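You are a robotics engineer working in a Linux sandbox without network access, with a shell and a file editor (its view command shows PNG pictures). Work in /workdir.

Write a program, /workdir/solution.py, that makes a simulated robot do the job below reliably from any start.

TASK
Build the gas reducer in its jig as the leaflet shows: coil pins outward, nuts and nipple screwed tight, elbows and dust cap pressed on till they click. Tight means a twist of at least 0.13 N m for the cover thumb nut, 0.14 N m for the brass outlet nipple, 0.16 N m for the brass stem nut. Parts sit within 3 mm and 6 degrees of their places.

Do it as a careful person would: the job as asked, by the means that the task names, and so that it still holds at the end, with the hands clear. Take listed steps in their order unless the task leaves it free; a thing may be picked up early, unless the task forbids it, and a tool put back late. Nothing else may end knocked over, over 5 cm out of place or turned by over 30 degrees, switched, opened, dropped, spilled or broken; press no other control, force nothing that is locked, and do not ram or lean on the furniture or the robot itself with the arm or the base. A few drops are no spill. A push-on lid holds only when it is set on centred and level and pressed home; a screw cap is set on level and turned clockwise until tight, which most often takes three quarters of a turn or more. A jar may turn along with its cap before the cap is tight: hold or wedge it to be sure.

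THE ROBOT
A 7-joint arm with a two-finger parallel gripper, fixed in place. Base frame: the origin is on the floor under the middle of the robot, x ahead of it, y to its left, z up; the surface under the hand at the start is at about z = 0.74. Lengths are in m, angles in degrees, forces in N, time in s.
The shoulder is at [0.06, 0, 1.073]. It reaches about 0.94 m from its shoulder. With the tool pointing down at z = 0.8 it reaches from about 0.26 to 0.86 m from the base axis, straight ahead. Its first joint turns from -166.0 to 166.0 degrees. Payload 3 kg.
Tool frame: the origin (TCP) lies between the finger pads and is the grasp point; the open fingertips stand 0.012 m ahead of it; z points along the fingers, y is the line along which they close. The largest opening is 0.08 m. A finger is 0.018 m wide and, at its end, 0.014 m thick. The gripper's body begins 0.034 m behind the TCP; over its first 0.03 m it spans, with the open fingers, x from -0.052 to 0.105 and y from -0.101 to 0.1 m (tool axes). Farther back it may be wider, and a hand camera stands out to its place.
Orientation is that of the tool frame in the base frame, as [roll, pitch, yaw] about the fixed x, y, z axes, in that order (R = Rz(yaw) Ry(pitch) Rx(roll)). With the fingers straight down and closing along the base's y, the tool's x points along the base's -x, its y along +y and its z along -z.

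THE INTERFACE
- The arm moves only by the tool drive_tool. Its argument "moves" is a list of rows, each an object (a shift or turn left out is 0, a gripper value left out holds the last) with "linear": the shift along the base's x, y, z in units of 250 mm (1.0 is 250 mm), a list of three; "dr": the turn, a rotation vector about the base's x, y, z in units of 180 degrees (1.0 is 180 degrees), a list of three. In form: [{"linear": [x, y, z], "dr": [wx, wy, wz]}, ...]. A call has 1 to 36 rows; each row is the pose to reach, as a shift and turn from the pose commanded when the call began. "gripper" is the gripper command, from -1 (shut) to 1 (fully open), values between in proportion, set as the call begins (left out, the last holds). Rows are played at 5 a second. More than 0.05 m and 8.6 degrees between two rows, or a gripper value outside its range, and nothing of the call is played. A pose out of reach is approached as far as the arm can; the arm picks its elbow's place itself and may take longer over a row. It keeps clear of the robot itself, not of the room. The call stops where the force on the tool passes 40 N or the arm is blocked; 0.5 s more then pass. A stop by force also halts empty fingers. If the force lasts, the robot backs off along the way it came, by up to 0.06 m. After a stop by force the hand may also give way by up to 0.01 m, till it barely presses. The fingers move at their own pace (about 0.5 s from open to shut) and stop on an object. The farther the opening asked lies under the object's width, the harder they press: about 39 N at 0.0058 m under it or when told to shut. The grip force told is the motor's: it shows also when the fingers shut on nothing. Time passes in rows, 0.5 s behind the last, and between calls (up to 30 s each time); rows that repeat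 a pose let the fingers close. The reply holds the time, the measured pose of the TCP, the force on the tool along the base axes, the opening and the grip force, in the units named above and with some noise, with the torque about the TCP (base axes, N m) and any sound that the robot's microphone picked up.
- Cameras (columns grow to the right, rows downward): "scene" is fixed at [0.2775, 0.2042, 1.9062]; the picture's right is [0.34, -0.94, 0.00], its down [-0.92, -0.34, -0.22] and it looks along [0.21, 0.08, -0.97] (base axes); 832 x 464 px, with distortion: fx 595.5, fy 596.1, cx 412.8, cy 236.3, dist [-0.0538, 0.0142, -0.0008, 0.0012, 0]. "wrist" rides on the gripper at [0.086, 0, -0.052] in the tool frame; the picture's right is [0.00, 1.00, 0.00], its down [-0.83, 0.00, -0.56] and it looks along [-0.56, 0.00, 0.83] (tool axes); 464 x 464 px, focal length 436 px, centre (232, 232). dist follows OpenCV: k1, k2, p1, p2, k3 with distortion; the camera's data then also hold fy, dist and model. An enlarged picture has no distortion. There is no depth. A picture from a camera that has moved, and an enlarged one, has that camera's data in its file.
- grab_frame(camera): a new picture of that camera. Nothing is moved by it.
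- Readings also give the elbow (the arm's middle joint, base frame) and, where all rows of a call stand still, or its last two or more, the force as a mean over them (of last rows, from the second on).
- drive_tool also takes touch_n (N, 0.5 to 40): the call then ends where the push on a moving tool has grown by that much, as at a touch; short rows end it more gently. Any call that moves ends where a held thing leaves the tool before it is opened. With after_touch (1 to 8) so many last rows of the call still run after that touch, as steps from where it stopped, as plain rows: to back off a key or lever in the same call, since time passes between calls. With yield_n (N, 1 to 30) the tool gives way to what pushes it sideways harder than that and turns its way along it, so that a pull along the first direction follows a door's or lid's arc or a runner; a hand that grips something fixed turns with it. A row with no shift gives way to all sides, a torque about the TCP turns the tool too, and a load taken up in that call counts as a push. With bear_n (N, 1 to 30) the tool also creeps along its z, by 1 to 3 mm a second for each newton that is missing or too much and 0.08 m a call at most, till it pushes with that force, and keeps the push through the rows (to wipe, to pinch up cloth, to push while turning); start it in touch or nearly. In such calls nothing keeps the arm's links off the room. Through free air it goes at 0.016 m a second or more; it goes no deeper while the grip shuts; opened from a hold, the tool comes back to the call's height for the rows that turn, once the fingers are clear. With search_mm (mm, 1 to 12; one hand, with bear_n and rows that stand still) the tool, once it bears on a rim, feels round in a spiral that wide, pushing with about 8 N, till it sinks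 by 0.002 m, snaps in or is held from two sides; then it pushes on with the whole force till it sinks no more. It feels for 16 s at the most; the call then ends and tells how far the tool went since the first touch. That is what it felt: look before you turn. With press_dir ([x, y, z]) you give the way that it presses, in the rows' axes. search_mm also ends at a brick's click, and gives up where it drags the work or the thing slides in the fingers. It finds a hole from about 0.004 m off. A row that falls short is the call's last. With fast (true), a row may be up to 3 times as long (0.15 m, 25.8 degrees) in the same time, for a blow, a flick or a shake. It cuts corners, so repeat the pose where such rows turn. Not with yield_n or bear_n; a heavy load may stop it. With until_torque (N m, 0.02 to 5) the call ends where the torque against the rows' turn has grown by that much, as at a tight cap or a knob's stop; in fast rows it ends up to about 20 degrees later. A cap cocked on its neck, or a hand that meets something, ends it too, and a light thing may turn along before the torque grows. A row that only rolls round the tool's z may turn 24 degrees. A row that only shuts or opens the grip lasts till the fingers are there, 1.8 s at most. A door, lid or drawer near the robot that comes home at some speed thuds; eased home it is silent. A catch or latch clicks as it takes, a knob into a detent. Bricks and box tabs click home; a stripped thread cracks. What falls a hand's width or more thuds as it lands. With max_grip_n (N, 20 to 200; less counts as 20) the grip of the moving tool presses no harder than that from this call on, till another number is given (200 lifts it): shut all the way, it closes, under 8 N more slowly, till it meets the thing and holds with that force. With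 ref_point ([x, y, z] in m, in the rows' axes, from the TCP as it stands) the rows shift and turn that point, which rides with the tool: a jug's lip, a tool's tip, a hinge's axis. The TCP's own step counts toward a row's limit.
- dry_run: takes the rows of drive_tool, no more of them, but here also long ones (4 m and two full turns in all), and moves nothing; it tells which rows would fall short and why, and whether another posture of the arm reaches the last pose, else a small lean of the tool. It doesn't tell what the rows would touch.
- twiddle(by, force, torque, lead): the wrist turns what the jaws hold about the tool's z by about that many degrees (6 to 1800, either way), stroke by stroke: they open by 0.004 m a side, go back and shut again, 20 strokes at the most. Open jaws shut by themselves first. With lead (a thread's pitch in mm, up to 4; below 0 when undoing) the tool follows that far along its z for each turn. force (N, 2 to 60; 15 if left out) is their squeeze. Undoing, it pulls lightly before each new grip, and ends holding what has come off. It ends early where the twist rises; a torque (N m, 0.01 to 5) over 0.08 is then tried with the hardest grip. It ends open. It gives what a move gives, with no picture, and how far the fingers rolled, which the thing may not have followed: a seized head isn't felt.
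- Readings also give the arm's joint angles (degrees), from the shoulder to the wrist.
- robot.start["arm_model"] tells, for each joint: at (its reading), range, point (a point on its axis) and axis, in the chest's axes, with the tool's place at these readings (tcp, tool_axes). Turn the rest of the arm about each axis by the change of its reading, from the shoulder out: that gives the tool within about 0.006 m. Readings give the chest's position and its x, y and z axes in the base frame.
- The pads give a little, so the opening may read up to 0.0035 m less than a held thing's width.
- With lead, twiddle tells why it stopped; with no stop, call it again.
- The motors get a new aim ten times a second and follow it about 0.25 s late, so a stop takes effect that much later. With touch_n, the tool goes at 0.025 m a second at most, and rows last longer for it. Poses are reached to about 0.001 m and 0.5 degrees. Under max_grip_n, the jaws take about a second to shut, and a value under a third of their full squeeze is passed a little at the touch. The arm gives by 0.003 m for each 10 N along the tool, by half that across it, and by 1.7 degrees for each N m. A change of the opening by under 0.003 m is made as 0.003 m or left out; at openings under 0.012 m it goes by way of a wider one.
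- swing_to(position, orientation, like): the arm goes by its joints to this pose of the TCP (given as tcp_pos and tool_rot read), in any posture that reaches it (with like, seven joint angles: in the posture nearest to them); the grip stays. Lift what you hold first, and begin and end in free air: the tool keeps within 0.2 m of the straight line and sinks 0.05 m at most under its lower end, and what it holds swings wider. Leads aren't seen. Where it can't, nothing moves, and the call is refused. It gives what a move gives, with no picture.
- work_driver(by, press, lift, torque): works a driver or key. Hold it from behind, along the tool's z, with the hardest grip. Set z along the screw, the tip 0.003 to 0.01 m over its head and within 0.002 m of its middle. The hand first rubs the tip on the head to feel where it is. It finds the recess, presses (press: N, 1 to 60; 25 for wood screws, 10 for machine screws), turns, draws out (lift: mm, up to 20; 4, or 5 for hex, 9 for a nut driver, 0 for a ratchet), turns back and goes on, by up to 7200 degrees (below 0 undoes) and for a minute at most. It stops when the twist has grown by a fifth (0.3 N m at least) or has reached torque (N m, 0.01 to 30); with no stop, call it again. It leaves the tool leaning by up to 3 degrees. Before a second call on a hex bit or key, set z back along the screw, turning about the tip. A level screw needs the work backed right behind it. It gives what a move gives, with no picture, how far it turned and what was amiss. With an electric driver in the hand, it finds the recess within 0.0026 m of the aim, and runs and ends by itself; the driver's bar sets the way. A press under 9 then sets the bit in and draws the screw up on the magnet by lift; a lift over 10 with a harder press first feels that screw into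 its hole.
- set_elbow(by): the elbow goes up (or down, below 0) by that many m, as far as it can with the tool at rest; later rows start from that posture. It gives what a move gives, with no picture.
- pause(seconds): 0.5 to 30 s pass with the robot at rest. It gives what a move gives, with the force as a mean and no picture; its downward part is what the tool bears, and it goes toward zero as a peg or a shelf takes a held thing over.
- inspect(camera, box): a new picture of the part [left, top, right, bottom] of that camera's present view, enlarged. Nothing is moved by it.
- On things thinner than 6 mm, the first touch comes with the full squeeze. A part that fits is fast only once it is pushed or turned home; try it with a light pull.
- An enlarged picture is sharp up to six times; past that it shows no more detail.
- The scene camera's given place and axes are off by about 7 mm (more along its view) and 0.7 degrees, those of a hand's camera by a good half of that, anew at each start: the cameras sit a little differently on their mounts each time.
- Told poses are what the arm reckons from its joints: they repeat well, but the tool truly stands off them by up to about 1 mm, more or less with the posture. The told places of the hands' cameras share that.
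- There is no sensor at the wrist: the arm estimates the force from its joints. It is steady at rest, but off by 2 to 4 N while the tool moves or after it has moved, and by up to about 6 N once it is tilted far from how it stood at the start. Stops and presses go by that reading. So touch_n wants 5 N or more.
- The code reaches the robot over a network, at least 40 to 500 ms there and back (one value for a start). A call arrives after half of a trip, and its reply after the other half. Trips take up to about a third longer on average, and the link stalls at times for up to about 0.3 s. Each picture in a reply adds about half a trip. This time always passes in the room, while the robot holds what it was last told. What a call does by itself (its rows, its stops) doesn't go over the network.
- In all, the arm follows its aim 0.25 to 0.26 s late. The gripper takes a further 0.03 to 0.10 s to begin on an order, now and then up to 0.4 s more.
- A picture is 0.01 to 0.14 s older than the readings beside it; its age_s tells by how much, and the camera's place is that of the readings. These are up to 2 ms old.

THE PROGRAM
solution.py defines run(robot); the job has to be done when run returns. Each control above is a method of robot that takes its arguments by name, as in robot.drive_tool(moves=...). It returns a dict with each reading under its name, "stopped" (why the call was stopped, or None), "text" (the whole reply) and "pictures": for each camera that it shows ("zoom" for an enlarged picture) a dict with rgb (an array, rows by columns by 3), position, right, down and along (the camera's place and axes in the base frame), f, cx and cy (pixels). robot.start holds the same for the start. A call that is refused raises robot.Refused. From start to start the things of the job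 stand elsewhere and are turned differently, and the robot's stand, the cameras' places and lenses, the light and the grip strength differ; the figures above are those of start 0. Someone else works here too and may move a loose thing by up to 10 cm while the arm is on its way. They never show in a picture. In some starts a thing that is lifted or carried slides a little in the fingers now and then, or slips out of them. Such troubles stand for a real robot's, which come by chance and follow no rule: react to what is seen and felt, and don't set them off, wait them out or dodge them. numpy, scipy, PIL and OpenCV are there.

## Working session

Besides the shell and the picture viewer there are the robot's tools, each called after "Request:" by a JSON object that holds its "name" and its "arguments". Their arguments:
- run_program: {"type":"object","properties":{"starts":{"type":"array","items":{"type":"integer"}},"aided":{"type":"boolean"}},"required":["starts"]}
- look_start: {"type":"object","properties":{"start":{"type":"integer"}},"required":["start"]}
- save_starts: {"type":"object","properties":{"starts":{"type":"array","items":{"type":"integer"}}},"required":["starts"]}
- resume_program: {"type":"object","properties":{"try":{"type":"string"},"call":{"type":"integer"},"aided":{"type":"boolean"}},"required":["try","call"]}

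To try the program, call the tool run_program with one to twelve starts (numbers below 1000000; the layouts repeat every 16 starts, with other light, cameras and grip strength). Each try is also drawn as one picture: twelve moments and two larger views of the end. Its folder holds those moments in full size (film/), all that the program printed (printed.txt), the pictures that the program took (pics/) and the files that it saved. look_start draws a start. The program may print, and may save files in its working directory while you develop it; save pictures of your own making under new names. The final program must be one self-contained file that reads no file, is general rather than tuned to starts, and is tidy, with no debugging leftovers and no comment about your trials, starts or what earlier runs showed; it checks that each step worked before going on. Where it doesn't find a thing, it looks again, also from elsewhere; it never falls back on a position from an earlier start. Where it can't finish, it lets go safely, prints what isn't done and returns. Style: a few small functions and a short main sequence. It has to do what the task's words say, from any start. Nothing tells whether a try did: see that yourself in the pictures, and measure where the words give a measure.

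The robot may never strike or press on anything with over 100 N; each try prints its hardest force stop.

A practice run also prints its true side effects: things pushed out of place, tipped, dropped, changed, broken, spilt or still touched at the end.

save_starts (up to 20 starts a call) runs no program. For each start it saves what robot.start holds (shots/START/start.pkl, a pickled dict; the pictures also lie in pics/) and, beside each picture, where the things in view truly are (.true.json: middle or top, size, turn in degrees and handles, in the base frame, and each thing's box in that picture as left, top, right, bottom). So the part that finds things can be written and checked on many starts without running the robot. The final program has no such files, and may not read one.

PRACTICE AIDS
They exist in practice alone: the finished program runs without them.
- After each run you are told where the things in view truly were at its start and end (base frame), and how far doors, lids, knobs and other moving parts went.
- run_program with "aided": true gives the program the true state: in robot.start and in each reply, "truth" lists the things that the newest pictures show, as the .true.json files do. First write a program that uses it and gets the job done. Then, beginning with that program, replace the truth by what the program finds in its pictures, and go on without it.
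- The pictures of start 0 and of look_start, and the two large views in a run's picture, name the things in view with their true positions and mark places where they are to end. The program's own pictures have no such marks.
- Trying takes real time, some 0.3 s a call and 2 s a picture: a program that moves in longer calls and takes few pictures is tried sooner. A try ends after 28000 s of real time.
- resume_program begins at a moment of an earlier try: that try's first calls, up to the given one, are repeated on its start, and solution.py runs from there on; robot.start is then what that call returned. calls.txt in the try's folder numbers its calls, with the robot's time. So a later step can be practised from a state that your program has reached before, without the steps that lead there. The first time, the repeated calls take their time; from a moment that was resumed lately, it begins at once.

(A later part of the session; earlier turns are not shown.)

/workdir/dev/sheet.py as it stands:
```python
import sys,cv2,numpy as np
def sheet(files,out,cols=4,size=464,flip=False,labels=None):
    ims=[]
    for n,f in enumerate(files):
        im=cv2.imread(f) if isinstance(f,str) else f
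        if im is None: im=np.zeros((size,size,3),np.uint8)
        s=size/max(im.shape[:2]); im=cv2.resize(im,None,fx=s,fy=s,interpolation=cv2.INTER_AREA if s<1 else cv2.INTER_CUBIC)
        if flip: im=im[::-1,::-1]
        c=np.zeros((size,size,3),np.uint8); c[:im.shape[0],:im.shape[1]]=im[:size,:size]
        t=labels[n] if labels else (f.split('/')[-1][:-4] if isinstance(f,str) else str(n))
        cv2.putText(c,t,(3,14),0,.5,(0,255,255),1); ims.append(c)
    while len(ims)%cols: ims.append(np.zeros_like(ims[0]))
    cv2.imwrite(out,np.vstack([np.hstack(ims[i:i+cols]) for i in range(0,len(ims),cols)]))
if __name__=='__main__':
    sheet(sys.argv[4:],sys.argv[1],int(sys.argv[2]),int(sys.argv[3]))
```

```bash
cd /workdir; cat src/g_seeing.py
```

```text
# ---------------------------------------------------------------- finding things

CELL = 4
CHART = (600, 600)
SPOTS = [polar(radius, bearing) for radius, step in ((390, 32), (690, 21)) for bearing in range(-130, 140, step)]
OTHER_SPOTS = [polar(radius, bearing) for radius, step in ((300, 30), (540, 20), (840, 16)) for bearing in range(-120, 130, step)]


def chart_cells(points):
    """Where points lie on a chart, which is a coarse map of the bench."""
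    return tuple(np.moveaxis(np.clip((points[..., :2] + 1200) // CELL, 0, 599).astype(int), -1, 0))


def chart_point(cell):
    return np.append((np.array(cell) + 0.5) * CELL - 1200, 0)


def overview(point):
    """A tool pose, high over everything, from which the camera looks down on a point of the bench."""
    out, radii = (point - SHOULDER)[:2], (250, 390, 660, 890)
    place = polar(np.interp(norm(out), radii, (330, 420, 580, 640)), heading(out), 1060)
    return shift(*place) @ downward(heading(out), np.interp(norm(out), radii, (35, 30, 15, 5)))


def patches(mask, least):
    """The connected patches of a mask that have at least so many pixels, the largest first."""
    _, labels, stats, _ = cv2.connectedComponentsWithStats(mask.astype(np.uint8))
    return [labels == i for i in np.argsort(-stats[:, 4]) if i and stats[i, 4] >= least]


def best_rectangle(bare, length, width, open_side=False):
    """The pose of the rectangle on a chart that is least bare inside and most bare around; its +y side may be open."""
    found, (x, y) = [], (np.indices((131, 131)) - 65) * CELL
    for yaw in range(0, 360 if open_side else 180, 2):
        u, v, _ = np.moveaxis(apply(turn(z=-yaw), np.stack([x, y, 0 * x], -1)), -1, 0)
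        beyond = np.maximum(abs(u) - length / 2, abs(v) - width / 2)
        inside, rim = (beyond < 0) & (beyond > -25), (beyond >= 0) & (beyond < 12) & ((v < 0) | (not open_side))
        score = cv2.filter2D(np.float32(bare), -1, rim / rim.sum() - inside / inside.sum())
        found.append((score.max(), yaw, chart_point(np.unravel_index(score.argmax(), CHART))))
    _, yaw, middle = max(found, key=lambda triple: triple[0])
    return shift(*middle) @ turn(z=yaw)


def overlay(view, patch, thing, reach):
    """Slides a thing level to where it best fills a patch of the picture; returns how well, and the thing there."""
    scale = view.scale(thing.middle())
    mask = view.cover(apply(thing.pose, thing.part.shape.skin(round(min(0.9 / scale, 1.2), 1) + 0.1)))
    padded = np.pad(np.float32(patch), span := int(reach * scale) + 1)
    inside, around = (cv2.matchTemplate(padded, np.float32(m), cv2.TM_CCORR) for m in (mask, grown(mask, 5 * scale) & ~mask))
    score = inside / (mask.sum() + around + 1)
    step = np.array(cv2.minMaxLoc(score)[3]) - span
    moved = view.on_level(view.project(thing.middle()) + step, thing.middle()[2]) - thing.middle()
    return float(score.max()), Thing(thing.part, shift(*moved) @ thing.pose)


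def coloured(tints, colour):
    """The share of these tints that a part of this colour may show, from pale to deep."""
    off, way = tints - GREY, np.subtract(colour, GREY)
    depth = np.clip(off @ way / (way @ way + 1e-9), 0.6, 2.2)
    return (norm(off - np.outer(depth, way), axis=1) < 0.17 + 0.15 * norm(way)).mean()


def guesses(view, patch, green, level):
    """Things that would make about this patch in the picture, each with how well it fills it, the best first."""
    pixel, radius = cv2.minEnclosingCircle(np.float32(view.grid[patch]))
    radius /= view.scale(view.on_level(pixel, level))
    found = []
    for part in PARTS:
        for rest in part.rests if coloured(view.tint[patch] - green, part.colour) > 0.25 and part.radius > 0.45 * radius else ():
            if norm(apply(rest, part.points)[:, :2], axis=1).max() > 1.8 * radius:
                continue
            at = view.on_level(pixel, level + apply(rest, part.middle)[2])
            period = part.period if abs(rest[2, 2]) > 0.99 else 360
            for sector in range(0, period, 90):
                yaws = range(sector, min(period, sector + 90), 6 if part.radius > 25 else 15)
                things = [Thing(part, shift(*at[:2], level) @ turn(z=yaw) @ rest) for yaw in yaws]
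                found.append(max((overlay(view, patch, thing, 0.6 * radius) for thing in things), key=lambda pair: pair[0]))
    return sorted(found, key=lambda pair: -pair[0])


def settle(view, thing, reach, others):
    """Fits a thing that rests within reach of its pose to the picture; returns it with the share of edges that match."""
    part, centre = thing.part, shift(*thing.middle())
    poses = [centre @ turn(z=a) @ inv(centre) @ thing.pose for a in (0, -3, 3, -6, 6)] + part.lookalikes(thing.pose)
    fits = [measure(view, part.shape, pose, shift(*apply(pose, part.middle)), (1, 1, 0.02, 0.01, 0.01, 4), others)
            for pose in scan(view.coarser(160), part.shape, poses, part.middle, reach, others)[:2]]
    return Thing(part, *max(fits, key=lambda pair: pair[1], default=(thing.pose, 0.0)))


def propped(view, thing, others):
    """A thing that matches poorly as it is may lean on something; returns the better of the two fits."""
    part, centre, points = thing.part, shift(*thing.middle()), thing.points()
    tips = [centre @ turn(*way) @ inv(centre) for way in ring(13, 0, 8)]
    poses = [raised(tip, points[:, 2].min() - apply(tip, points)[:, 2].min()) @ thing.pose for tip in tips]
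    fits = [measure(view, part.shape, pose, shift(*apply(pose, part.middle)), (1, 1, 0.7, 5, 5, 5), others)
            for pose in scan(view.coarser(160), part.shape, poses, part.middle, 6, others)[:3]]
    return Thing(part, *max(fits + [(thing.pose, thing.match)], key=lambda pair: pair[1] + 0.1 * (pair[0] is thing.pose)))


def refit(view, thing, others):
    """Fits a thing that should be at its pose to the picture; another pose near by has to match clearly better."""
    part, frame = thing.part, view.facing(thing.middle())
    poses = [frame @ shift(z=deeper) @ turn(x=tipped) @ inv(frame) @ thing.pose for deeper in (0, -4, 4, -8, 8) for tipped in (0, -8, 8)]
    starts = scan(view.coarser(200), part.shape, poses + part.lookalikes(thing.pose), part.middle, 10, others, frame[:3, 2])
    fits = [measure(view, part.shape, thing.pose, frame, (1, 1, 0.05, 1, 1, 1), others)]
    fits += [measure(view, part.shape, pose, frame, (1, 1, 1, 3, 2, 2), others) for pose in starts[:2]]
    return Thing(part, *max(fits, key=lambda pair: pair[1] + 0.07 * (pair is fits[0])))


class Bench:
    """What is known about the bench: its top, the fixtures, the parts, and other things that are in the way."""

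    def __init__(self, arm):
        self.arm, self.level, self.green = arm, 740.0, np.array([-0.25, -0.16])
        self.bare, self.clutter = np.zeros(CHART, bool), np.ones(CHART, bool)
        self.fixtures, self.things = {}, []

    def top(self):
        """The chart of the whole top: the hull of what was seen bare."""
        chart, cells = np.zeros(CHART, np.uint8), cv2.findNonZero(np.uint8(grown(grown(self.bare, -3), 3)))
        return (chart if cells is None else cv2.fillConvexPoly(chart, cv2.convexHull(cells), 1)) > 0

    def shapes(self, without=None):
        return join([shape.at(pose) for shape, pose in self.fixtures.items()]
                    + [thing.shape() for thing in self.things if thing is not without])

    def hiding(self, without=None):
        return self.shapes(without) + fingers(self.arm.gap).at(self.arm.pose)

    def relief(self, without=None):
        ground = np.kron(np.float32(self.level + 40 * (self.clutter & grown(self.top(), -1))), np.ones((CELL, CELL), np.float32))
        return Relief(self.level, ground).plus(self.shapes(without).skin(1.2))

    def travel(self, goal, load=NOTHING, relief=None, gap=None):
        self.arm.go(*route(self.arm, goal, relief or self.relief(), load), gap=gap)

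    def busy(self, view):
        """The pixels that do not have the top's colour."""
        return norm(view.tint - self.green, axis=2) > 0.15

    def strange(self, view):
        """The pixels on the top that show something other than the top itself and the known things."""
        ground = view.on_level(view.grid, self.level)
        scale = view.scale(view.on_level(view.centre, self.level))
        known = view.cover(self.shapes().skin(1.2), 2.5 * scale + 1) | view.cover(LEAFLET.at(self.fixtures[LEAFLET]).skin(1.2), 10 * scale)
        return self.busy(view) & grown(self.top(), -2)[chart_cells(ground)] & ~known

    def chart(self, view):
        greenish = view.tint[(view.tint < (-0.1, -0.02)).all(2)]
        if len(greenish) > 30000:
            self.green = np.median(greenish, axis=0)
        self.bare[chart_cells(view.on_level(view.grid[grown(~self.busy(view), -2)], self.level))] = True
        return view

    def sweep(self, spots):
        """Goes over those spots that lie on or near the top, always to the nearest, and yields a picture of each."""
        spots = [(spot, overview(spot)) for spot in spots]
        while True:
            near = grown(self.top(), 20)
            choice = [i for i, (spot, _) in enumerate(spots) if near[chart_cells(spot)] or not near.any()]
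            if not choice:
                return
            self.travel(spots.pop(min(choice, key=lambda i: norm((spots[i][1] - self.arm.pose)[:3, 3])))[1], gap=80)
            yield self.chart(self.arm.view())

    def locate(self, shape, outline, turns, views):
        """The pose of a fixture whose base plate has about this outline on the chart."""
        plate = shape.solids[0][0]
        middle = (plate.low + plate.high) / 2
        view = min(views, key=lambda v: norm(v.project(raised(outline, self.level)[:3, 3]) - v.centre))
        poses = [raised(outline, self.level) @ turn(z=a + b) @ shift(*-middle[:2]) for a in turns for b in (-3, 0, 3)]
        pose = scan(view, shape, poses, middle, 15)[0]
        return measure(view, shape, pose, pose, (2, 2, 0.05, 0.01, 0.01, 2))[0]

    def view_jig(self, yaw, pitch):
        """A picture of the whole jig."""
        tool, middle = downward(yaw, pitch), apply(self.fixtures[JIG], (0, -20, 40))
        self.travel(shift(*middle - apply(tool @ self.arm.mount, (0, -25, 270))) @ tool, gap=80)
        return self.arm.view()

    def calibrate(self):
        """Fits the jig's pose and the camera's true place on the hand to pictures of the jig from all sides."""
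        arm, jig = self.arm, self.fixtures[JIG]
        views = [self.view_jig(azimuth(jig) + yaw, pitch) for yaw, pitch in ((0, 30), (-75, 0), (45, 0), (165, 0))]
        sights = [(v, JIG, lambda x, v=v: inv(v.told @ nudge(x[6:])) @ jig @ nudge(x)) for v in views]
        x, match = fit(sights, (5, 5, 5, 0.2, 0.2, 2, 3, 3, 4, 0.4, 0.4, 0.4), (5, 4, 3, 2, 1.4, 1, 0.6, 0.4, 0.3))
        if match < 0.3:
            raise Trouble('the jig does not look as it should')
        self.fixtures[JIG], arm.correction = jig @ nudge(x), nudge(x[6:])
        self.level = self.fixtures[JIG][2, 3]

    def track(self, *riding):
        """Measures the casting anew, as it has some play in the jig; the fitted things and these go along with it."""
        jig = self.fixtures[JIG]
        view = self.view_jig(azimuth(jig) + 30, 25)
        others = join(thing.shape() for thing in self.things) + fingers(80).at(self.arm.pose)
        pose, match = measure(view, CASTING, jig, jig, (1.6, 1.6, 0.02, 0.01, 0.01, 1), others.around(jig[:3, 3], 300))
        if match > 0.2:
            self.fixtures[JIG] = pose
            for thing in self.things:
                if thing.fitted or thing in riding:
                    thing.pose = pose @ inv(jig) @ thing.pose

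    def recognise(self, centre, radius):
        """The part that lies about this point, from an enlarged picture; None if nothing there is one."""
        view = self.arm.view(centre, radius + 9)
        small, others = view.coarser(112), self.hiding().around(centre, radius + 150)
        strange = self.strange(small)
        patch = strange & (norm(small.grid - small.project(centre), axis=2) < (radius + 3) * small.scale(centre))
        found = guesses(small, patch, self.green, self.level) if patch.sum() > 20 else []
        things = [settle(view, guess, 6, others) for fill, guess in found[:12] if fill > max(0.3, found[0][0] - 0.35)]
        for thing in things:
            thing.match *= overlay(small, strange, thing, 0)[0] ** 0.5
        best = max((thing for thing in things if thing.match > 0.1), key=lambda thing: thing.match, default=None)
        if best and best.match < 0.35 and (best := propped(view, best, others)).match < 0.22:
            return None
        if best and best.part is GASKET and best.pose[2, 3] > self.level + 6:
            poses = [raised(best.pose, -12) @ turn(z=a) for a in range(0, 180, 3)]
            self.fixtures[GASKET_REST] = scan(small, GASKET_REST, poses, np.zeros(3), 8)[0]
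        return best

    def take_stock(self, view):
        """Forgets the things that have gone from this picture, makes out the new ones, and charts what else is there."""
        open_view = ~view.cover(fingers(self.arm.gap).at(self.arm.pose).skin(0.3), 4)
        whole, bare = grown(np.pad(open_view, 1), -4)[1:-1, 1:-1], open_view & ~grown(self.busy(view), 3)
        self.things = [thing for thing in self.things if thing.fitted or not
                       (bare & (mask := view.cover(thing.points()))).sum() > 0.4 * mask.sum() + 20]
        strange, tried = self.strange(view) & open_view, np.zeros_like(bare)
        while found := patches(grown(strange & ~tried, 1), 90):
            pixel, radius = cv2.minEnclosingCircle(np.float32(view.grid[found[0]]))
            centre, before = view.on_level(pixel, self.level + 8), (strange & found[0]).sum()
            radius /= view.scale(centre)
            if 6 < radius < 110 and whole[found[0]].all() and (thing := self.recognise(centre, radius)):
                self.things.append(thing)
                strange &= self.strange(view)
            if (strange & found[0]).sum() > 0.8 * before:
                tried |= found[0]
        cells = chart_cells(view.on_level(view.grid, self.level))
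        for mask in [open_view] + patches(strange, 90):
            self.clutter[cells[0][mask], cells[1][mask]] = mask is not open_view

    def inspect(self, thing):
        """Where a thing in the fingers or in a fixture is, measured against the fixtures that show beside it."""
        middle, reach = thing.middle(), thing.part.radius + 12
        view, others = self.arm.view(middle, reach), self.hiding(thing).around(middle, 200)
        fixed = (CASTING.at(self.fixtures[JIG]) + RACK.at(self.fixtures[RACK])).around(middle, reach + 10)
        drift, match = measure(view, fixed, np.eye(4), view.facing(middle), (1, 1, 0.05, 0.01, 0.01, 0.01), others + thing.shape())
        return refit(View(view.picture, inv(view.told) @ inv(drift) @ view.pose) if match > 0.25 else view, thing, others)

    def check_rack(self):
        """Measures the rack anew, as it is light and may have been shifted."""
        self.travel(overview(self.fixtures[RACK][:3, 3]), gap=80)
        self.fixtures[RACK] = self.locate(RACK, raised(self.fixtures[RACK], -self.level), [0], [self.arm.view()])

    def loose(self, part):
        return [thing for thing in self.things if thing.part is part and not thing.fitted]

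    def search(self, found, near=()):
        """Looks over these places, then over all that is in doubt, then from other places, till `found` holds."""
        def doubtful():
            middles = [chart_point(np.argwhere(patch).mean(0)) for patch in patches(self.clutter & grown(self.top(), -2), 8)]
            return [point for point in middles if norm((point - SHOULDER)[:2]) < 920]

        for spots in (lambda: near, doubtful, lambda: SPOTS, doubtful, lambda: OTHER_SPOTS):
            views = self.sweep(spots())
            while not found() and (view := next(views, None)):
                self.take_stock(view)
        return found()

    def survey(self):
        """Finds the fixtures, learns how the camera sits, and takes stock of the parts."""
        self.chart(self.arm.view())
        views = list(self.sweep(SPOTS))
        for _ in range(2):
            self.fixtures[LEAFLET] = raised(best_rectangle(self.bare, 426, 100, True), self.level) @ shift(y=-52)
            if JIG not in self.fixtures:
                self.fixtures[JIG] = self.locate(JIG, best_rectangle(self.bare, 249, 221), (0, 90, 180, 270), views)
                self.calibrate()
                self.bare[:] = False
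                views = [self.chart(View(view.picture, self.arm.correction)) for view in views]
        self.fixtures[RACK] = self.locate(RACK, best_rectangle(self.bare, 220, 110), (0, 180), views)
        self.things += [Thing(part, self.fixtures[RACK] @ peg) for part, peg in PEGS.items()]
        for view in self.sweep(SPOTS):
            self.take_stock(view)
```

```bash
cd /workdir; cat src/h_work.py; cat dev/hooks.py
```

```text
# ---------------------------------------------------------------- handling parts

@dataclass
class Step:
    """A part and its place in the jig. The fingers bring it to `stop` over that place, or to `slack` over it at the least."""
    part: Part
    place: np.ndarray
    stop: float = 0.0
    slack: float = 2.5
    press: float = 0.0
    twist: float = 0.0
    pitch: float = 1.0


def free_spots(bench, relief, count=2):
    """Places in easy reach that have the most room around them."""
    free = grown(bench.top(), -5) & (relief.heights[::CELL, ::CELL] < bench.level + 1)
    distance = norm(np.moveaxis(np.indices(CHART), 0, -1) * CELL - 1200 - SHOULDER[:2], axis=2)
    room = np.minimum(CELL * cv2.distanceTransform(np.uint8(free), cv2.DIST_L2, 3), 130) - np.maximum(abs(distance - 540) - 110, 0)
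    for _ in range(count):
        cell = np.unravel_index((room - abs(distance - 540) / 20).argmax(), CHART)
        cv2.circle(room, cell[::-1], 25, -999, -1)
        yield shift(*chart_point(cell)[:2], bench.level)


def plan(bench, thing, goal, lean):
    """The next carry for a thing, or None, and whether it ends at the goal rather than at a place to take it from anew."""
    part, relief, rack = thing.part, bench.relief(thing), bench.fixtures[RACK]

    def turned(places, rests):
        return [pose for place in places for yaw in range(0, 360, 15) for rest in rests
                if relief.clearance(pose := place @ turn(z=yaw) @ rest, part.points) > -13]

    def first(ways):
        return next((way for way in itertools.islice(ways, 8) if bench.arm.reaches([way.tool, way.end()])), None)

    def leading(ways, count, targets, lean):
        """Those of the first ways after which one of these targets can be reached, the easiest pair first."""
        pairs = [(way, next(carries(Thing(part, way.target), targets, relief, lean), None)) for way in itertools.islice(ways, count)]
        return [way for _, way in sorted((way.effort + after.effort, way) for way, after in pairs if after)]

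    if way := first(carries(thing, part.variants(goal), relief, lean)):
        return way, True
    spots, upright = list(free_spots(bench, relief)), thing.pose[2, 2] > 0.9
    stands = turned([rack @ hole for hole in part.holes], [np.eye(4)])
    if upright and part is not ELBOW or not part.holes:
        stands = turned(spots if upright else spots + [rack @ flat for flat in RACK_FLATS], part.rests[:1])
    way = first(leading(carries(thing, stands, relief, 56), 8, part.variants(goal), lean))
    if not way or way.effort > 16:
        way = first(leading(carries(thing, turned(spots, part.rests[1:]), relief, 56), 48, stands, 56)) or way
    return way, False


def rough_grasp(bench, thing):
    """A grasp across a thing's centre, however it lies: good enough to bring it to a better place."""
    points, relief, ways = thing.points(), bench.relief(), []
    for yaw, pitch in itertools.product(range(0, 360, 10), PITCHES):
        tool = shift(*points.mean(0)) @ downward(yaw, pitch) @ shift(z=-3)
        x, y, _ = apply(inv(tool), points).T
        width = 2 * abs(y[abs(x) < 11]).max() + 3
        if width < 74 and strain(tool) < 40 and on_pads(apply(inv(tool := lifted(tool, width, relief)), points.mean(0))):
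            ways.append(Carry(strain(tool) + width / 10 + abs(pitch) / 20, tool, inv(tool) @ thing.pose, width, None))
    for way in sorted(ways)[:12]:
        if bench.arm.reaches([way.tool]):
            return way
    raise Trouble(f'the hand cannot get at the {thing.part.name}')


def hover(bench, tool, part):
    """Brings the open hand to where the camera sees the part that the tool would hold at this pose."""
    relief, pose = bench.relief(), tool @ shift(z=-30 - part.radius)
    bench.travel(raised(pose, max(0, 10 - relief.clearance(pose, hand_points(80)))), relief=relief, gap=80)


def pick(bench, thing, way):
    """Looks closely at a thing and takes it, unless it lies otherwise than was planned for."""
    arm, part, before = bench.arm, thing.part, thing.pose
    hover(bench, way.tool, part)
    seen = settle(arm.view(thing.middle(), part.radius + 10), thing, 6, bench.hiding(thing).around(thing.middle(), 200))
    if seen.match < 0.25:
        raise Trouble(f'the {part.name} is not where it was')
    thing.pose = seen.pose
    moved = part.like(thing.pose, before) @ inv(before)
    if norm(turn_of(moved)) > 15:
        return False
    tool = moved @ way.tool
    arm.go(raised(tool, max(part.height, 20)), gap=opening(way.width), rest=0)
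    if arm.feel(tool) > 2:
        raise Trouble(f'the fingers met something on the way to the {part.name}')
    thing.held = inv(arm.pose) @ thing.pose
    arm.grip(0)
    if not arm.holding or way.target is not None and not -5 < arm.gap - way.width < 2:
        raise Trouble(f'the fingers missed the {part.name}')
    return True


def lower(bench, thing, target, slack):
    """Lines the held thing up over its target and lowers it; returns whether it came to within `slack` of that."""
    arm, part = bench.arm, thing.part
    thing.pose = arm.pose @ thing.held
    seen = bench.inspect(thing)
    if seen.match < 0.22:
        raise Trouble(f'the {part.name} does not lie in the fingers as it should')
    thing.held = inv(arm.pose) @ seen.pose
    tool = part.like(target, seen.pose) @ inv(thing.held)
    arm.go(raised(tool, (arm.pose - tool)[2, 3] - 3))
    arm.feel(raised(tool, -0.5), stride=2.5)
    if (arm.pose - tool)[2, 3] > slack:
        arm.drive([arm.aim] * 3, bear_n=8, search_mm=3, press_dir=[0, 0, -1])
    thing.pose = arm.pose @ thing.held
    return (arm.pose - tool)[2, 3] < slack


def bring(bench, thing, way, slack):
    """Carries the held thing to its target."""
    relief, body = bench.relief(thing), np.vstack([thing.part.points * (k, k, 1) for k in (1, 0.6, 0.1)])
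    above = 8 - relief.clearance(way.target, body)
    bench.travel(raised(way.end(), above), apply(thing.held, body), relief)
    for _ in range(3):
        if lower(bench, thing, way.target, slack):
            return
        bench.arm.go(raised(bench.arm.aim, above - (thing.pose - way.target)[2, 3]))
    raise Trouble(f'the {thing.part.name} does not go in')


def let_go(bench, thing):
    """Opens the fingers and lifts them clear of the thing."""
    arm, thing.held = bench.arm, None
    arm.grip(min(arm.gap + 9, 80) if arm.holding else max(arm.gap, 20))
    arm.go(raised(arm.aim, thing.part.height + 12), rest=0)


def seated(bench, thing, step, tool):
    """Looks from up to three sides whether a thing stands at its pose; if it is seen elsewhere, that is noted."""
    part, centre = thing.part, shift(*thing.middle())
    sides = sorted((centre @ downward(leaning(tool)[0] + a) for a in (60, -60, 120, -120, 180)), key=strain)
    for side in [tool] + sides[:2]:
        hover(bench, side, part)
        seen = bench.inspect(thing)
        off = inv(thing.pose) @ part.like(seen.pose, thing.pose)
        turned = angle(off[:3, 2], UP) if step.twist else norm(turn_of(off))
        if seen.match > 0.25 and norm(apply(off, part.middle) - part.middle) < 2.7 and turned < 5:
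            return True
    if seen.match < 0.3:
        raise Trouble(f'the {part.name} did not stay where it was put')
    thing.pose = seen.pose
    return False


def set_aside(bench, thing):
    """Puts the held thing down on a free place, whichever way it lies in the fingers."""
    arm, relief, lean = bench.arm, bench.relief(thing), leaning(bench.arm.aim)[1:]
    load, middle = apply(thing.held, thing.part.points), apply(thing.held, thing.part.middle)
    tools = [spot @ downward(yaw, *lean) @ shift(*-middle) for spot in free_spots(bench, relief) for yaw in range(0, 360, 15)]
    tools = [raised(tool, -relief.clearance(tool, np.vstack([load, hand_points(opening(arm.gap))]))) for tool in tools]
    tool = min(tools, key=lambda tool: strain(tool) + tool[2, 3] / 2)
    bench.travel(raised(tool, 25), load, relief)
    arm.feel(raised(tool, -1))


def start_over(bench, thing):
    """Frees the hand, forgets where the thing was and looks for it there."""
    arm, count, places = bench.arm, len(bench.loose(thing.part)), [thing.middle()]
    try:
        if arm.holding and thing.held is not None:
            set_aside(bench, thing)
    finally:
        if thing.held is not None:
            places.insert(0, apply(arm.pose @ thing.held, thing.part.middle))
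        let_go(bench, thing)
        bench.things.remove(thing)
    bench.search(lambda: len(bench.loose(thing.part)) >= count, places)


def press_home(arm, step, clicks):
    """Presses the held part down till a click has been heard."""
    for force in (step.press, 30, 30):
        arm.drive([arm.aim] * 12, bear_n=force)
        if arm.clicks > clicks:
            return
    raise Trouble(f'the {step.part.name} does not click home')


def screw_tight(arm, step):
    for _ in range(5):
        reply = arm.read(arm.robot.twiddle(by=1800, force=15, torque=step.twist, lead=step.pitch))
        if 'torque asked for' in (reply['stopped'] or ''):
            return
    raise Trouble(f'the {step.part.name} does not get tight')


def install(bench, thing, step, way):
    """Puts the held thing into its place, makes it fast and looks whether it sits there; returns whether it does."""
    arm, clicks, fast = bench.arm, bench.arm.clicks, bool(step.press or step.twist)
    bring(bench, thing, way, step.slack - step.stop)
    tool = arm.aim
    if step.press:
        press_home(arm, step, clicks)
    if step.twist:
        screw_tight(arm, step)
    let_go(bench, thing)
    thing.pose, thing.fitted = thing.part.like(bench.fixtures[JIG] @ step.place, thing.pose), fast
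    arm.relax()
    bench.track(thing)
    if seated(bench, thing, step, tool):
        thing.fitted = True
    elif fast:
        raise Trouble(f'the {thing.part.name} is fast, but does not sit as it should')
    return thing.fitted


def advance(bench, thing, step, rough):
    """Carries a thing once, into its place or to where it can be taken better; returns whether it is fitted."""
    part, goal = thing.part, raised(bench.fixtures[JIG] @ step.place, step.stop)
    if part.holes and thing.pose[2, 2] < 0.9:
        bench.check_rack()
    way, final = (None, False) if rough else plan(bench, thing, goal, 3 if step.press or step.twist else 25)
    if not pick(bench, thing, way := way or rough_grasp(bench, thing)):
        return False
    if final:
        return install(bench, thing, step, way)
    if way.target is None:
        start_over(bench, thing)
    else:
        bring(bench, thing, way, 3)
        let_go(bench, thing)
        thing.pose = part.like(way.target, thing.pose)
        bench.arm.relax()
    return False


def fit_part(bench, step):
    """Finds the step's part and works on it till it is seen in its place."""
    part, thing, troubles = step.part, None, 0
    for _ in range(14):
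        if thing not in bench.things:
            if not (things := bench.search(lambda: bench.loose(part))):
                raise Trouble(f'no {part.name} is to be found')
            thing = sorted(things, key=lambda thing: -thing.match)[troubles // 2 % len(things)]
        try:
            if advance(bench, thing, step, troubles == 3):
                return
            troubles += troubles == 3
        except Trouble as trouble:
            if thing.fitted:
                raise
            print(f'Trying again, since {trouble}.')
            troubles += 1
            start_over(bench, thing)
            bench.track()
    raise Trouble(f'the {part.name} cannot be fitted')


STEPS = [Step(NARROW_SPRING, shift(30, 0, 24)), Step(SEAT, shift(-32, 0, 24.8)), Step(LEVER, shift(z=42)),
         Step(GASKET, shift(z=56), 5.7, 10), Step(DIAPHRAGM, shift(z=57.5)), Step(WIDE_SPRING, shift(z=60.2)),
         Step(COVER, shift(z=59), slack=3.5), *(Step(THUMB_NUT, shift(x, y, 63), 4, 7.3, twist=0.2) for x, y in STUDS),
         Step(STRAINER, shift(94, 0, 32), 3, 12), Step(COPPER_WASHER, shift(0, -98, 46), 2, 6),
         Step(CAP, shift(94, 0, 42.2), slack=4, press=25), Step(NIPPLE, shift(0, -98, 35.2), 4, 11, twist=0.21, pitch=1.5),
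         *(Step(ELBOW, shift(x, -98, 32) @ turn(z=-90), 2, 8, press=25) for x in (-46, 46)),
         Step(COIL, shift(-102, 0, 46)), Step(STEEL_WASHER, shift(-102, 0, 85), 2, 6),
         Step(STEM_NUT, shift(-102, 0, 86.8), 4, 7.8, twist=0.24)]


def run(robot):
    bench, steps = Bench(Arm(robot)), list(STEPS)
    try:
        bench.survey()
        while steps:
            fit_part(bench, steps[0])
            steps.pop(0)
        print('The gas reducer is built.')
    except (Trouble, robot.Refused) as trouble:
        print(f'Stopped, since {trouble}. Not fitted: {", ".join(step.part.name for step in steps)}.')
    bench.arm.go(raised(bench.arm.aim, 80), gap=80)


# ======== dev hooks
import pickle, time
np.set_printoptions(precision=2, suppress=True, linewidth=200)
_n=[0]; PICS=[]; LOUD=[True]
def _overlay(view,shape,pose,im,col):
    seen=inv(view.pose)@pose
    p,t=view.visible(shape,seen)
    if len(p):
      for u in view.pixels(apply(seen,p)): cv2.circle(im,tuple(np.round(u*8).astype(int)),8,col,-1,cv2.LINE_AA,3)
def _shot(view,shape,pose,others,text):
    _n[0]+=1
    im=np.clip(view.rgb[...,::-1]*1.3,0,255).astype(np.uint8)
    if shape is not None: _overlay(view,shape+others.plain().at(inv(pose)),pose,im,(0,255,255))
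    cv2.putText(im,text,(3,456),0,.6,(255,255,255),2); cv2.imwrite(f'm{_n[0]:03d}.jpg',im); return f'm{_n[0]}'
_measure=measure
def measure(view,shape,pose,frame,spread,others=Shape()):
    out,m=_measure(view,shape,pose,frame,spread,others)
    LAST.append((view,(out@inv(pose)@frame-frame)[:3,3],round(m,2))); del LAST[:-9]
    if LOUD[0]:
        D=inv(frame)@out@inv(pose)@frame
        print('  ',_shot(view,shape,out,others,f'{m:.2f}'),'d',D[:3,3],turn_of(D),'match',round(m,2))
    return out,m
_recognise=Bench.recognise; RECS=[]
def _rec(self,centre,radius):
    LOUD[0]=False; t0=time.process_time(); before=list(self.things)
    t=_recognise(self,centre,radius); LOUD[0]=True
    v=View(PICS[-1],self.arm.correction)
    RECS.append(dict(pic=PICS[-1],centre=centre,radius=radius,things=[(x.part.name,x.pose) for x in before],pose=self.arm.pose,gap=self.arm.gap,green=self.green,top=np.packbits(self.bare),got=t and (t.part.name,t.pose,t.match)))
    m=_shot(v,t and t.part.shape,t and t.pose,Shape(),f'{t.part.name} {t.match:.2f}' if t else 'none')
    print(' rec',m,np.round(centre[:2]),round(radius),t and (t.part.name,round(t.match,2),'tilt',round(angle(t.pose[:3,2],(0,0,1)))),round(time.process_time()-t0,1))
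    return t
Bench.recognise=_rec
_fit=fit
def fit(sights,spread,*a):
    x,m=_fit(sights,spread,*a)
    if len(spread)==12: print('calib',x,m); pickle.dump([s[0].picture for s in sights],open('calib.pkl','wb'))
    return x,m
class Spy:
    def __init__(s,r): s.r=r; s.start=r.start; s.Refused=r.Refused; s.n=0; s.t=0
    def __getattr__(s,name):
        def call(**k):
            r=getattr(s.r,name)(**k); s.n+=1
            if name in('inspect','grab_frame'): PICS[:]=PICS[-60:]+list(r['pictures'].values())
            elif name=='dry_run':
                if 'every row is in reach' not in r['text']: print('    dry',r['text'][:300].replace('\n',' | '))
            else:
                s.t=r['time']
                extra=[l for l in r['text'].split('\n') if l.split(':')[0] not in('time','tcp_pos','tool_rot','contact_force','wrist_torque','finger_gap','gripper_force','joint angles','elbow',"joints allow a turn about the tool's z of",'chest position','chest axes','mean force')]
                extra=list(dict.fromkeys(extra)); o={a:(round(float(b),2) if isinstance(b,float) else b) for a,b in k.items() if a!='moves'}
                extra=[e for e in extra if not e.startswith('stops so far')]
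                if extra or (o and (list(o)!=['gripper'] or o['gripper']==-1)) or VERBOSE: print(f'    #{s.n}',name[:5],o,'t',r['time'],np.array(r['tcp_pos'])*1000,'F',r['contact_force'],'gap',round(r['finger_gap']*1000,1),r['gripper_force'],'j',np.round(r['joint angles']).astype(int),' | '.join(e.replace('the force on the tool changed by as much as was asked; the commanded pose now lies on the row\'s line, as far along as the tool got','TOUCH')[:260] for e in extra))
            return r
        return call
VERBOSE=False
def state(b):
    return dict(fix={n:b.fixtures.get(s) for n,s in (('JIG',JIG),('RACK',RACK),('LEAFLET',LEAFLET),('GASKET_REST',GASKET_REST))},things=[(t.part.name,t.pose,t.match,t.fitted) for t in b.things],corr=b.arm.correction,mount=b.arm.mount,level=b.level,green=b.green,bare=b.bare,clutter=b.clutter,pose=b.arm.pose,joints=b.arm.joints)
def quiet(f):
    def run(robot):
        import sys,io,traceback
        out=sys.stdout; log=open('log.txt','w',buffering=1); sys.stdout=log; t0=time.time(); robot=Spy(robot)
        try: f(robot)
        except Exception: traceback.print_exc(file=log); print(traceback.format_exc()[-300:],file=out)
        finally: print('END real',round(time.time()-t0),'cpu',round(time.process_time()),'robot',robot.t); sys.stdout=out; log.close()
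    return run
_plan=plan
def plan(bench,thing,goal,lean):
    t0=time.process_time(); way,final=_plan(bench,thing,goal,lean)
    print('== plan',thing.part.name,final,'t',bench.arm.robot.t,'#',bench.arm.robot.n,'at',thing.middle().round(),'tilt',round(angle(thing.pose[:3,2],(0,0,1))),*(('tool',leaning(way.tool).round(),'->',way.target[:3,3].round(),leaning(way.end()).round(),'w',way.width,'e %.1f cpu %.1f'%(way.effort,time.process_time()-t0)) if way else ('NO WAY',)))
    pickle.dump(dict(state=state(bench)),open(f'state{bench.arm.robot.n}.pkl','wb')) if SAVE else 0
    return way,final
SAVE=True
_rough=rough_grasp
def rough_grasp(bench,thing):
    way=_rough(bench,thing); print('== rough',leaning(way.tool).round(),'w %.0f e %.1f'%(way.width,way.effort)); return way
_lower=lower
def lower(bench,thing,target,*a):
    ok=_lower(bench,thing,target,*a); print('  lowered',ok,'off',(thing.pose-target)[:3,3].round(1),'z',round(thing.pose[2,3]-bench.level,1)); return ok
_inspect=Bench.inspect; LAST=[]
def _ins(self,thing):
    LOUD[0]=False; LAST.clear(); seen=_inspect(self,thing); LOUD[0]=True
    v=LAST[-1][0]; A=self.arm.pose; L=thing.part.like(seen.pose,thing.pose)
    m=_shot(v,thing.part.shape,seen.pose,self.hiding(thing).around(thing.middle(),200),f'{seen.match:.2f}')
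    print('  ',m,'hand' if thing.held is not None else 'check','d',((seen.middle()-thing.middle())@A[:3,:3]).round(1),(turn_of(L@inv(thing.pose))@A[:3,:3]).round(1),'drift',(LAST[0][1]@A[:3,:3]).round(1),'matches',np.array([x[2] for x in LAST]))
    return seen
Bench.inspect=_ins
_settle=settle
def settle(view,thing,reach,others):
    loud=LOUD[0]; LOUD[0]=False; seen=_settle(view,thing,reach,others); LOUD[0]=loud
    if loud: print('  ',_shot(view,thing.part.shape,seen.pose,others,f'{seen.match:.2f}'),'look d',(seen.middle()-thing.middle()).round(1),'match %.2f'%seen.match)
    return seen
_survey=Bench.survey
def _sv(b):
    keep=[]; _c=b.chart
    def chart(v): keep.append(v.picture); return _c(v)
    b.chart=chart
    try: _survey(b)
    finally: pickle.dump(dict(state=state(b),recs=RECS,views=keep),open('survey.pkl','wb')); b.chart=_c
    print('survey',b.arm.robot.t,'missing',[p.name for p in PARTS if len(b.loose(p))<sum(s.part is p for s in STEPS)],'extra',[(p.name,[round(t.match,2) for t in b.loose(p)]) for p in PARTS if len(b.loose(p))>sum(s.part is p for s in STEPS)],'weak',[(t.part.name,round(t.match,2)) for t in b.things if t.match<.35])
Bench.survey=_sv
run=quiet(run)
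```

```bash
cd /workdir; cat dev/tools.py dev/plan.py dev/rec.py dev/exp18.py; python - <<'E'
import json,glob
d=json.load(open(glob.glob('shots/4/pics/*scene*.true.json')[0]))
print(json.dumps(d)[:3500])
E
```

```text
import sys,pickle; sys.path.insert(0,'/workdir/dev')
from lib import *
from sheet import sheet
def mosaic_view(path,n=4,corr=np.eye(4)):
    d=pickle.load(open(path,'rb')); t=d['tiles']; c=dict(t[n+1]); c['cx']=c['cy']=232*n
    c['rgb']=np.vstack([np.hstack([t[j*n+i]['rgb'] for i in range(n)]) for j in range(n)]); return View(c,corr)
def overlay(view,shape,seen,s=1,gain=1.3,im=None,col=(0,255,255)):
    if im is None:
        im=np.clip(view.rgb[...,::-1]*gain,0,255).astype(np.uint8); im=cv2.resize(im,None,fx=s,fy=s,interpolation=cv2.INTER_CUBIC)
    p,t=view.visible(shape,seen)
    if len(p):
      for u in view.pixels(apply(seen,p)): cv2.circle(im,tuple(np.round(((u+.5)*s-.5)*8).astype(int)),9,col,-1,cv2.LINE_AA,3)
    return im
def dimfit(views,make,D,seen,spread,widths,free=None,sig=1.0,x0=None):
    """make(D)->shape (or list per view); seen(i,x)->pose in camera."""
    keys=[k for k in D if free is None or k in free]; D0=dict(D); n=len(spread)
    x=np.zeros(n+len(keys)); 
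    if x0 is not None: x[:n]=x0
    prior=np.diag(1/np.square(list(spread)+[sig]*len(keys)))
    cur=lambda x:{**D0,**{k:D0[k]+x[n+j] for j,k in enumerate(keys)}}
    for width in widths:
        terms=[]; shapes=[make(cur(x+d)) for d in 1e-3*np.eye(len(x))[n:]]; shape=make(cur(x))
        for i,v in enumerate(views):
            S=seen(i,x[:n]); eye=inv(S)[:3,3]; P,T=shape.edges(eye)
            m=edge_marks(v,shape,S,2.5*width)
            if not m: continue
            pts,pix,nor,off,w,sc=m
            keep=v.shows(v.pixels(apply(S,P))); keep[keep]=~shape.hides(P[keep],eye)
            mv=[v.pixels(apply(seen(i,x[:n]+d),pts))-pix for d in 1e-3*np.eye(n)]
            for sh in shapes:
                Q=sh.edges(eye)[0]
                mv.append(v.pixels(apply(S,Q[keep]))-pix if len(Q)==len(P) else 0*pix)
            terms.append((np.einsum('kni,ni->nk',mv,nor)/1e-3,off,w,max(.7,width*sc)))
        step=np.zeros(len(x))
        for _ in range(8):
            A,b,M=prior.copy(),-prior@x,[]
            for J,off,w,bl in terms:
                pull=w*np.exp(-.5*((off-(J@step)[:,None])/bl)**2); M.append(pull.max(1).mean())
                pull/=(pull.sum(1,keepdims=True)+.15)*(2*bl)**2
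                A+=J.T@(J*pull.sum(1,keepdims=True)); b+=J.T@(pull*off).sum(1)
            step=np.linalg.solve(A,b)
        x=x+step
    print('match',np.round(M,2),'x',np.round(x[:n],2))
    sd=np.sqrt(np.diag(np.linalg.inv(A)))[n:]
    print(', '.join(f'{k}={v:.2f}'+('?' if k in keys and sd[keys.index(k)]>.1 else '') for k,v in cur(x).items()))
    return x[:n],cur(x)
class FakeArm:
    gap=80
def load_bench(S,arm=None):
    if arm is None:
        arm=Arm.__new__(Arm); arm.pose=arm.aim=S['pose']; arm.joints=S['joints']; arm.gap=80; arm.mount=S['mount']; arm.reaches=lambda s:True
    arm.correction=S['corr']; b=Bench(arm); b.level,b.green,b.bare,b.clutter=S['level'],S['green'],S['bare'],S['clutter']
    b.fixtures={globals()[n]:p for n,p in S['fix'].items() if p is not None}
    b.things=[Thing(next(p for p in PARTS if p.name==n),*r) for n,*r in S['things']]
    return b
import json,glob,re
def run_pics(run):
    """call number -> picture dict"""
    calls=[int(l.split()[0]) for l in open(run+'/calls.txt') if 'inspect' in l or 'grab_frame' in l]
    files=sorted(f for f in glob.glob(run+'/pics/*.png') if not f.split('/')[-1].startswith('000_'))
    return dict(zip(calls,files))
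def pic(f):
    d=json.load(open(f[:-4]+'.json')); d['rgb']=cv2.imread(f)[...,::-1].copy(); return d
def st(run,n): return pickle.load(open(f'{run}/state{n}.pkl','rb'))['state']
np.set_printoptions(precision=2,suppress=True,linewidth=200)
# plan all steps offline on surveyed states: plan.py run_dir...
import sys,pickle,time; sys.path.insert(0,'/workdir/dev')
from tools import *
np.set_printoptions(precision=0,suppress=True,linewidth=200)
V='-v' in sys.argv
for path in [a for a in sys.argv[1:] if a!='-v']:
    d=pickle.load(open(path+'/survey.pkl','rb')); b=load_bench(d['state']); out=[]; T=time.time()
    b.things=[t for t in b.things if t.match>.25]
    for step in STEPS:
        part,goal=step.part,b.fixtures[JIG]@step.place; txt=''
        for k in range(4):
            if not b.loose(part): txt+=' MISSING'; break
            thing=max(b.loose(part),key=lambda t:t.match); t0=time.time()
            way,final=plan(b,thing,raised(goal,step.stop),3 if step.press or step.twist else 25)
            if not way:
                try: r=rough_grasp(b,thing); txt+=f' rough{leaning(r.tool)[:2]} tw{wrap(twist(r.tool)):.0f} w{r.width:.0f} e{r.effort:.0f}'; thing.pose,thing.fitted=goal,True; break
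                except Trouble: txt+=f' FAIL r={norm((thing.middle()-SHOULDER)[:2]):.0f} tilt {angle(thing.pose[:3,2],(0,0,1)):.0f}'; thing.pose,thing.fitted=goal,True; break
            there=way.target@inv(way.held)
            if V: print(part.name,final,'r',round(norm((thing.middle()-SHOULDER)[:2])),'twist',round(wrap(twist(way.tool))),round(wrap(twist(there))),'pitch',leaning(way.tool)[1:],leaning(there)[1:],'held',way.held[:3,3],'w',way.width,'strain %.1f %.1f'%(strain(way.tool),strain(there)),'e %.1f t %.1f'%(way.effort,time.time()-t0))
            thing.pose=way.target
            if final: thing.pose,thing.fitted=goal,True; txt+=' g%d'%leaning(there)[1] if abs(leaning(there)[1])>3 else ''; break
            txt+=' s%d/%d e%d'%(leaning(way.tool)[1],leaning(there)[1],way.effort)
        else: txt+=' LOOP'
        if txt: out.append(part.name+txt)
    print(path,round(time.time()-T),'s:','; '.join(out))
# replay recognitions offline: rec.py run_dir...
import sys,pickle,time; sys.path.insert(0,'/workdir/dev')
from tools import *
import lib
for path in sys.argv[1:]:
    d=pickle.load(open(path+'/survey.pkl','rb')); b=load_bench(d['state']); out=[]
    for n,r in enumerate(d['recs']):
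        b.things=[Thing(next(p for p in PARTS if p.name==k),p) for k,p in r['things']]; b.arm.pose=r['pose']; b.green=r['green']
        b.arm.view=lambda c,rad:View(r['pic'],b.arm.correction)
        log=[]; _s=lib.settle
        def st(*a): t=_s(*a); log.append((t,t.match)); return t
        lib.settle=st; t0=time.time(); t=b.recognise(r['centre'],r['radius']); lib.settle=_s
        log.sort(key=lambda p:-p[0].match)
        print(n,round(r["radius"]),round(time.time()-t0,1),t and (t.part.name,round(angle(t.pose[:3,2],UP)),round(t.match,2)),' | '.join(f"{x.part.name} {angle(x.pose[:3,2],(0,0,1)):.0f} {x.match:.2f} ({m:.2f})" for x,m in log[:3]))
import os
def flat_test(bench, part):
    thing=bench.search(lambda: bench.loose(part))[0]
    step=next(s for s in STEPS if s.part is part)
    way,final=plan(bench,thing,raised(bench.fixtures[JIG]@step.place,step.stop),25)
    pick(bench,thing,way); start_over(bench,thing)
    fit_part(bench,step)
def run(robot):
    print(os.getcwd(), os.listdir('.'))
    bench=Bench(Arm(robot)); arm=bench.arm; bench.survey()
    jig=bench.fixtures[JIG]; print('jig',jig[:3,3],heading(jig[:3,0]))
    key=(round(robot.start['tcp_pos'][0],2),round(robot.start['tcp_pos'][1],2)); print(key)
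    m=__import__('re').search(r'start(\d+)',os.getcwd()); n=int(m.group(1)) if m else -1
    if n==-1: n=int(abs(jig[1,3])+abs(jig[0,3]))%6*2
    print('mode',n)
    if n==4: flat_test(bench,COPPER_WASHER)
    if n==6: flat_test(bench,GASKET)
    if n==2:
        step=STEPS[7]; thing=bench.loose(THUMB_NUT)[0]
        way,final=plan(bench,thing,raised(jig@step.place,step.stop),3)
        pick(bench,thing,way); bring(bench,thing,way,step.slack-step.stop)
        t0,r0=time.time(),robot.t
        for k in range(4):
            n=int((108-arm.joints[6])//23.5)
            arm.drive([arm.aim]*3+[arm.aim@shift(z=23.5*i/360)@turn(z=23.5*i) for i in range(1,n+1)],gap=0,until_torque=0.1)
            print('fwd',n,arm.joints,arm.pose[:3,3],robot.t)
            n=int((arm.joints[6]+195)//23.5)
            arm.drive([arm.aim]*2+[arm.aim@turn(z=-23.5*i) for i in range(1,n+1)],gap=29)
            print('back',n,arm.joints,arm.pose[:3,3],robot.t)
        print('own: real',time.time()-t0,'robot',robot.t-r0)
        t0,r0=time.time(),robot.t
        arm.read(robot.twiddle(by=450,force=15,torque=0.2,lead=1.0))
        print('twiddle: real',time.time()-t0,'robot',robot.t-r0)
        let_go(bench,thing); thing.pose=jig@step.place; bench.track(thing); print(seated(bench,thing,step,arm.aim))
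run=quiet(run)
{"time_s": 0.0, "things": [{"name": "brass valve seat", "centre": [0.605, 0.474, 0.747], "size": [0.016, 0.016, 0.018], "yaw": -42.0, "tilt": 69, "foot_top_z": [0.735, 0.76], "box": [412, 168, 420, 177]}, {"name": "narrow lever spring", "centre": [0.828, 0.071, 0.749], "size": [0.014, 0.014, 0.018], "yaw": -78.0, "tilt": 0, "foot_top_z": [0.74, 0.758], "box": [626, 230, 634, 239]}, {"name": "rocker lever", "centre": [0.786, -0.071, 0.746], "size": [0.08, 0.026, 0.012], "yaw": 32.0, "tilt": 0, "foot_top_z": [0.74, 0.752], "box": [662, 278, 677, 318]}, {"name": "lugged cover gasket", "centre": [0.226, 0.47, 0.753], "size": [0.136, 0.136, 0.002], "yaw": -39.0, "tilt": 0, "foot_top_z": [0.752, 0.753], "box": [244, 258, 313, 303]}, {"name": "main diaphragm", "centre": [0.389, 0.634, 0.748], "size": [0.136, 0.136, 0.016], "yaw": -18.0, "tilt": 0, "foot_top_z": [0.74, 0.756]}, {"name": "wide cover spring", "centre": [0.887, 0.234, 0.75], "size": [0.019, 0.019, 0.02], "yaw": -123.0, "tilt": 0, "foot_top_z": [0.74, 0.76], "box": [584, 158, 595, 170]}, {"name": "domed cover", "centre": [0.205, 0.751, 0.754], "size": [0.136, 0.136, 0.028], "yaw": 108.0, "tilt": 0, "foot_top_z": [0.74, 0.768], "box": [148, 190, 169, 231]}, {"name": "copper outlet washer", "centre": [0.666, 0.242, 0.77], "size": [0.025, 0.025, 0.002], "yaw": -45.0, "tilt": 0, "foot_top_z": [0.769, 0.771], "box": [511, 219, 524, 230]}, {"name": "gauze inlet strainer", "centre": [0.687, 0.136, 0.755], "size": [0.012, 0.012, 0.03], "yaw": 124.0, "tilt": 0, "foot_top_z": [0.74, 0.77], "box": [557, 252, 566, 262]}, {"name": "blue reducer coil", "centre": [0.738, 0.367, 0.76], "size": [0.036, 0.051, 0.04], "yaw": -46.0, "tilt": 0, "foot_top_z": [0.74, 0.779], "box": [488, 150, 507, 174]}, {"name": "steel coil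 washer", "centre": [0.704, 0.204, 0.77], "size": [0.024, 0.024, 0.002], "yaw": -45.0, "tilt": 0, "foot_top_z": [0.769, 0.771], "box": [538, 220, 549, 231]}, {"name": "cover thumb nut", "centre": [0.729, -0.134, 0.748], "size": [0.02, 0.02, 0.016], "yaw": 37.0, "tilt": 0, "foot_top_z": [0.74, 0.756], "box": [673, 335, 685, 346]}, {"name": "cover thumb nut", "centre": [0.74, 0.062, 0.748], "size": [0.02, 0.02, 0.016], "yaw": -133.0, "tilt": 0, "foot_top_z": [0.74, 0.756], "box": [601, 260, 612, 271]}, {"name": "cover thumb nut", "centre": [0.537, 0.169, 0.748], "size": [0.02, 0.02, 0.016], "yaw": 14.0, "tilt": 0, "foot_top_z": [0.74, 0.756], "box": [493, 290, 504, 302]}, {"name": "cover thumb nut", "centre": [0.723, -0.046, 0.748], "size": [0.02, 0.02, 0.016], "yaw": -94.0, "tilt": 0, "foot_top_z": [0.74, 0.756], "box": [636, 305, 647, 316]}, {"name": "water elbow", "centre": [0.678, 0.008, 0.75], "size": [0.022, 0.047, 0.042], "yaw": 100.0, "tilt": 90, "foot_top_z": [0.737, 0.763], "box": [596, 292, 622, 320]}]}
```

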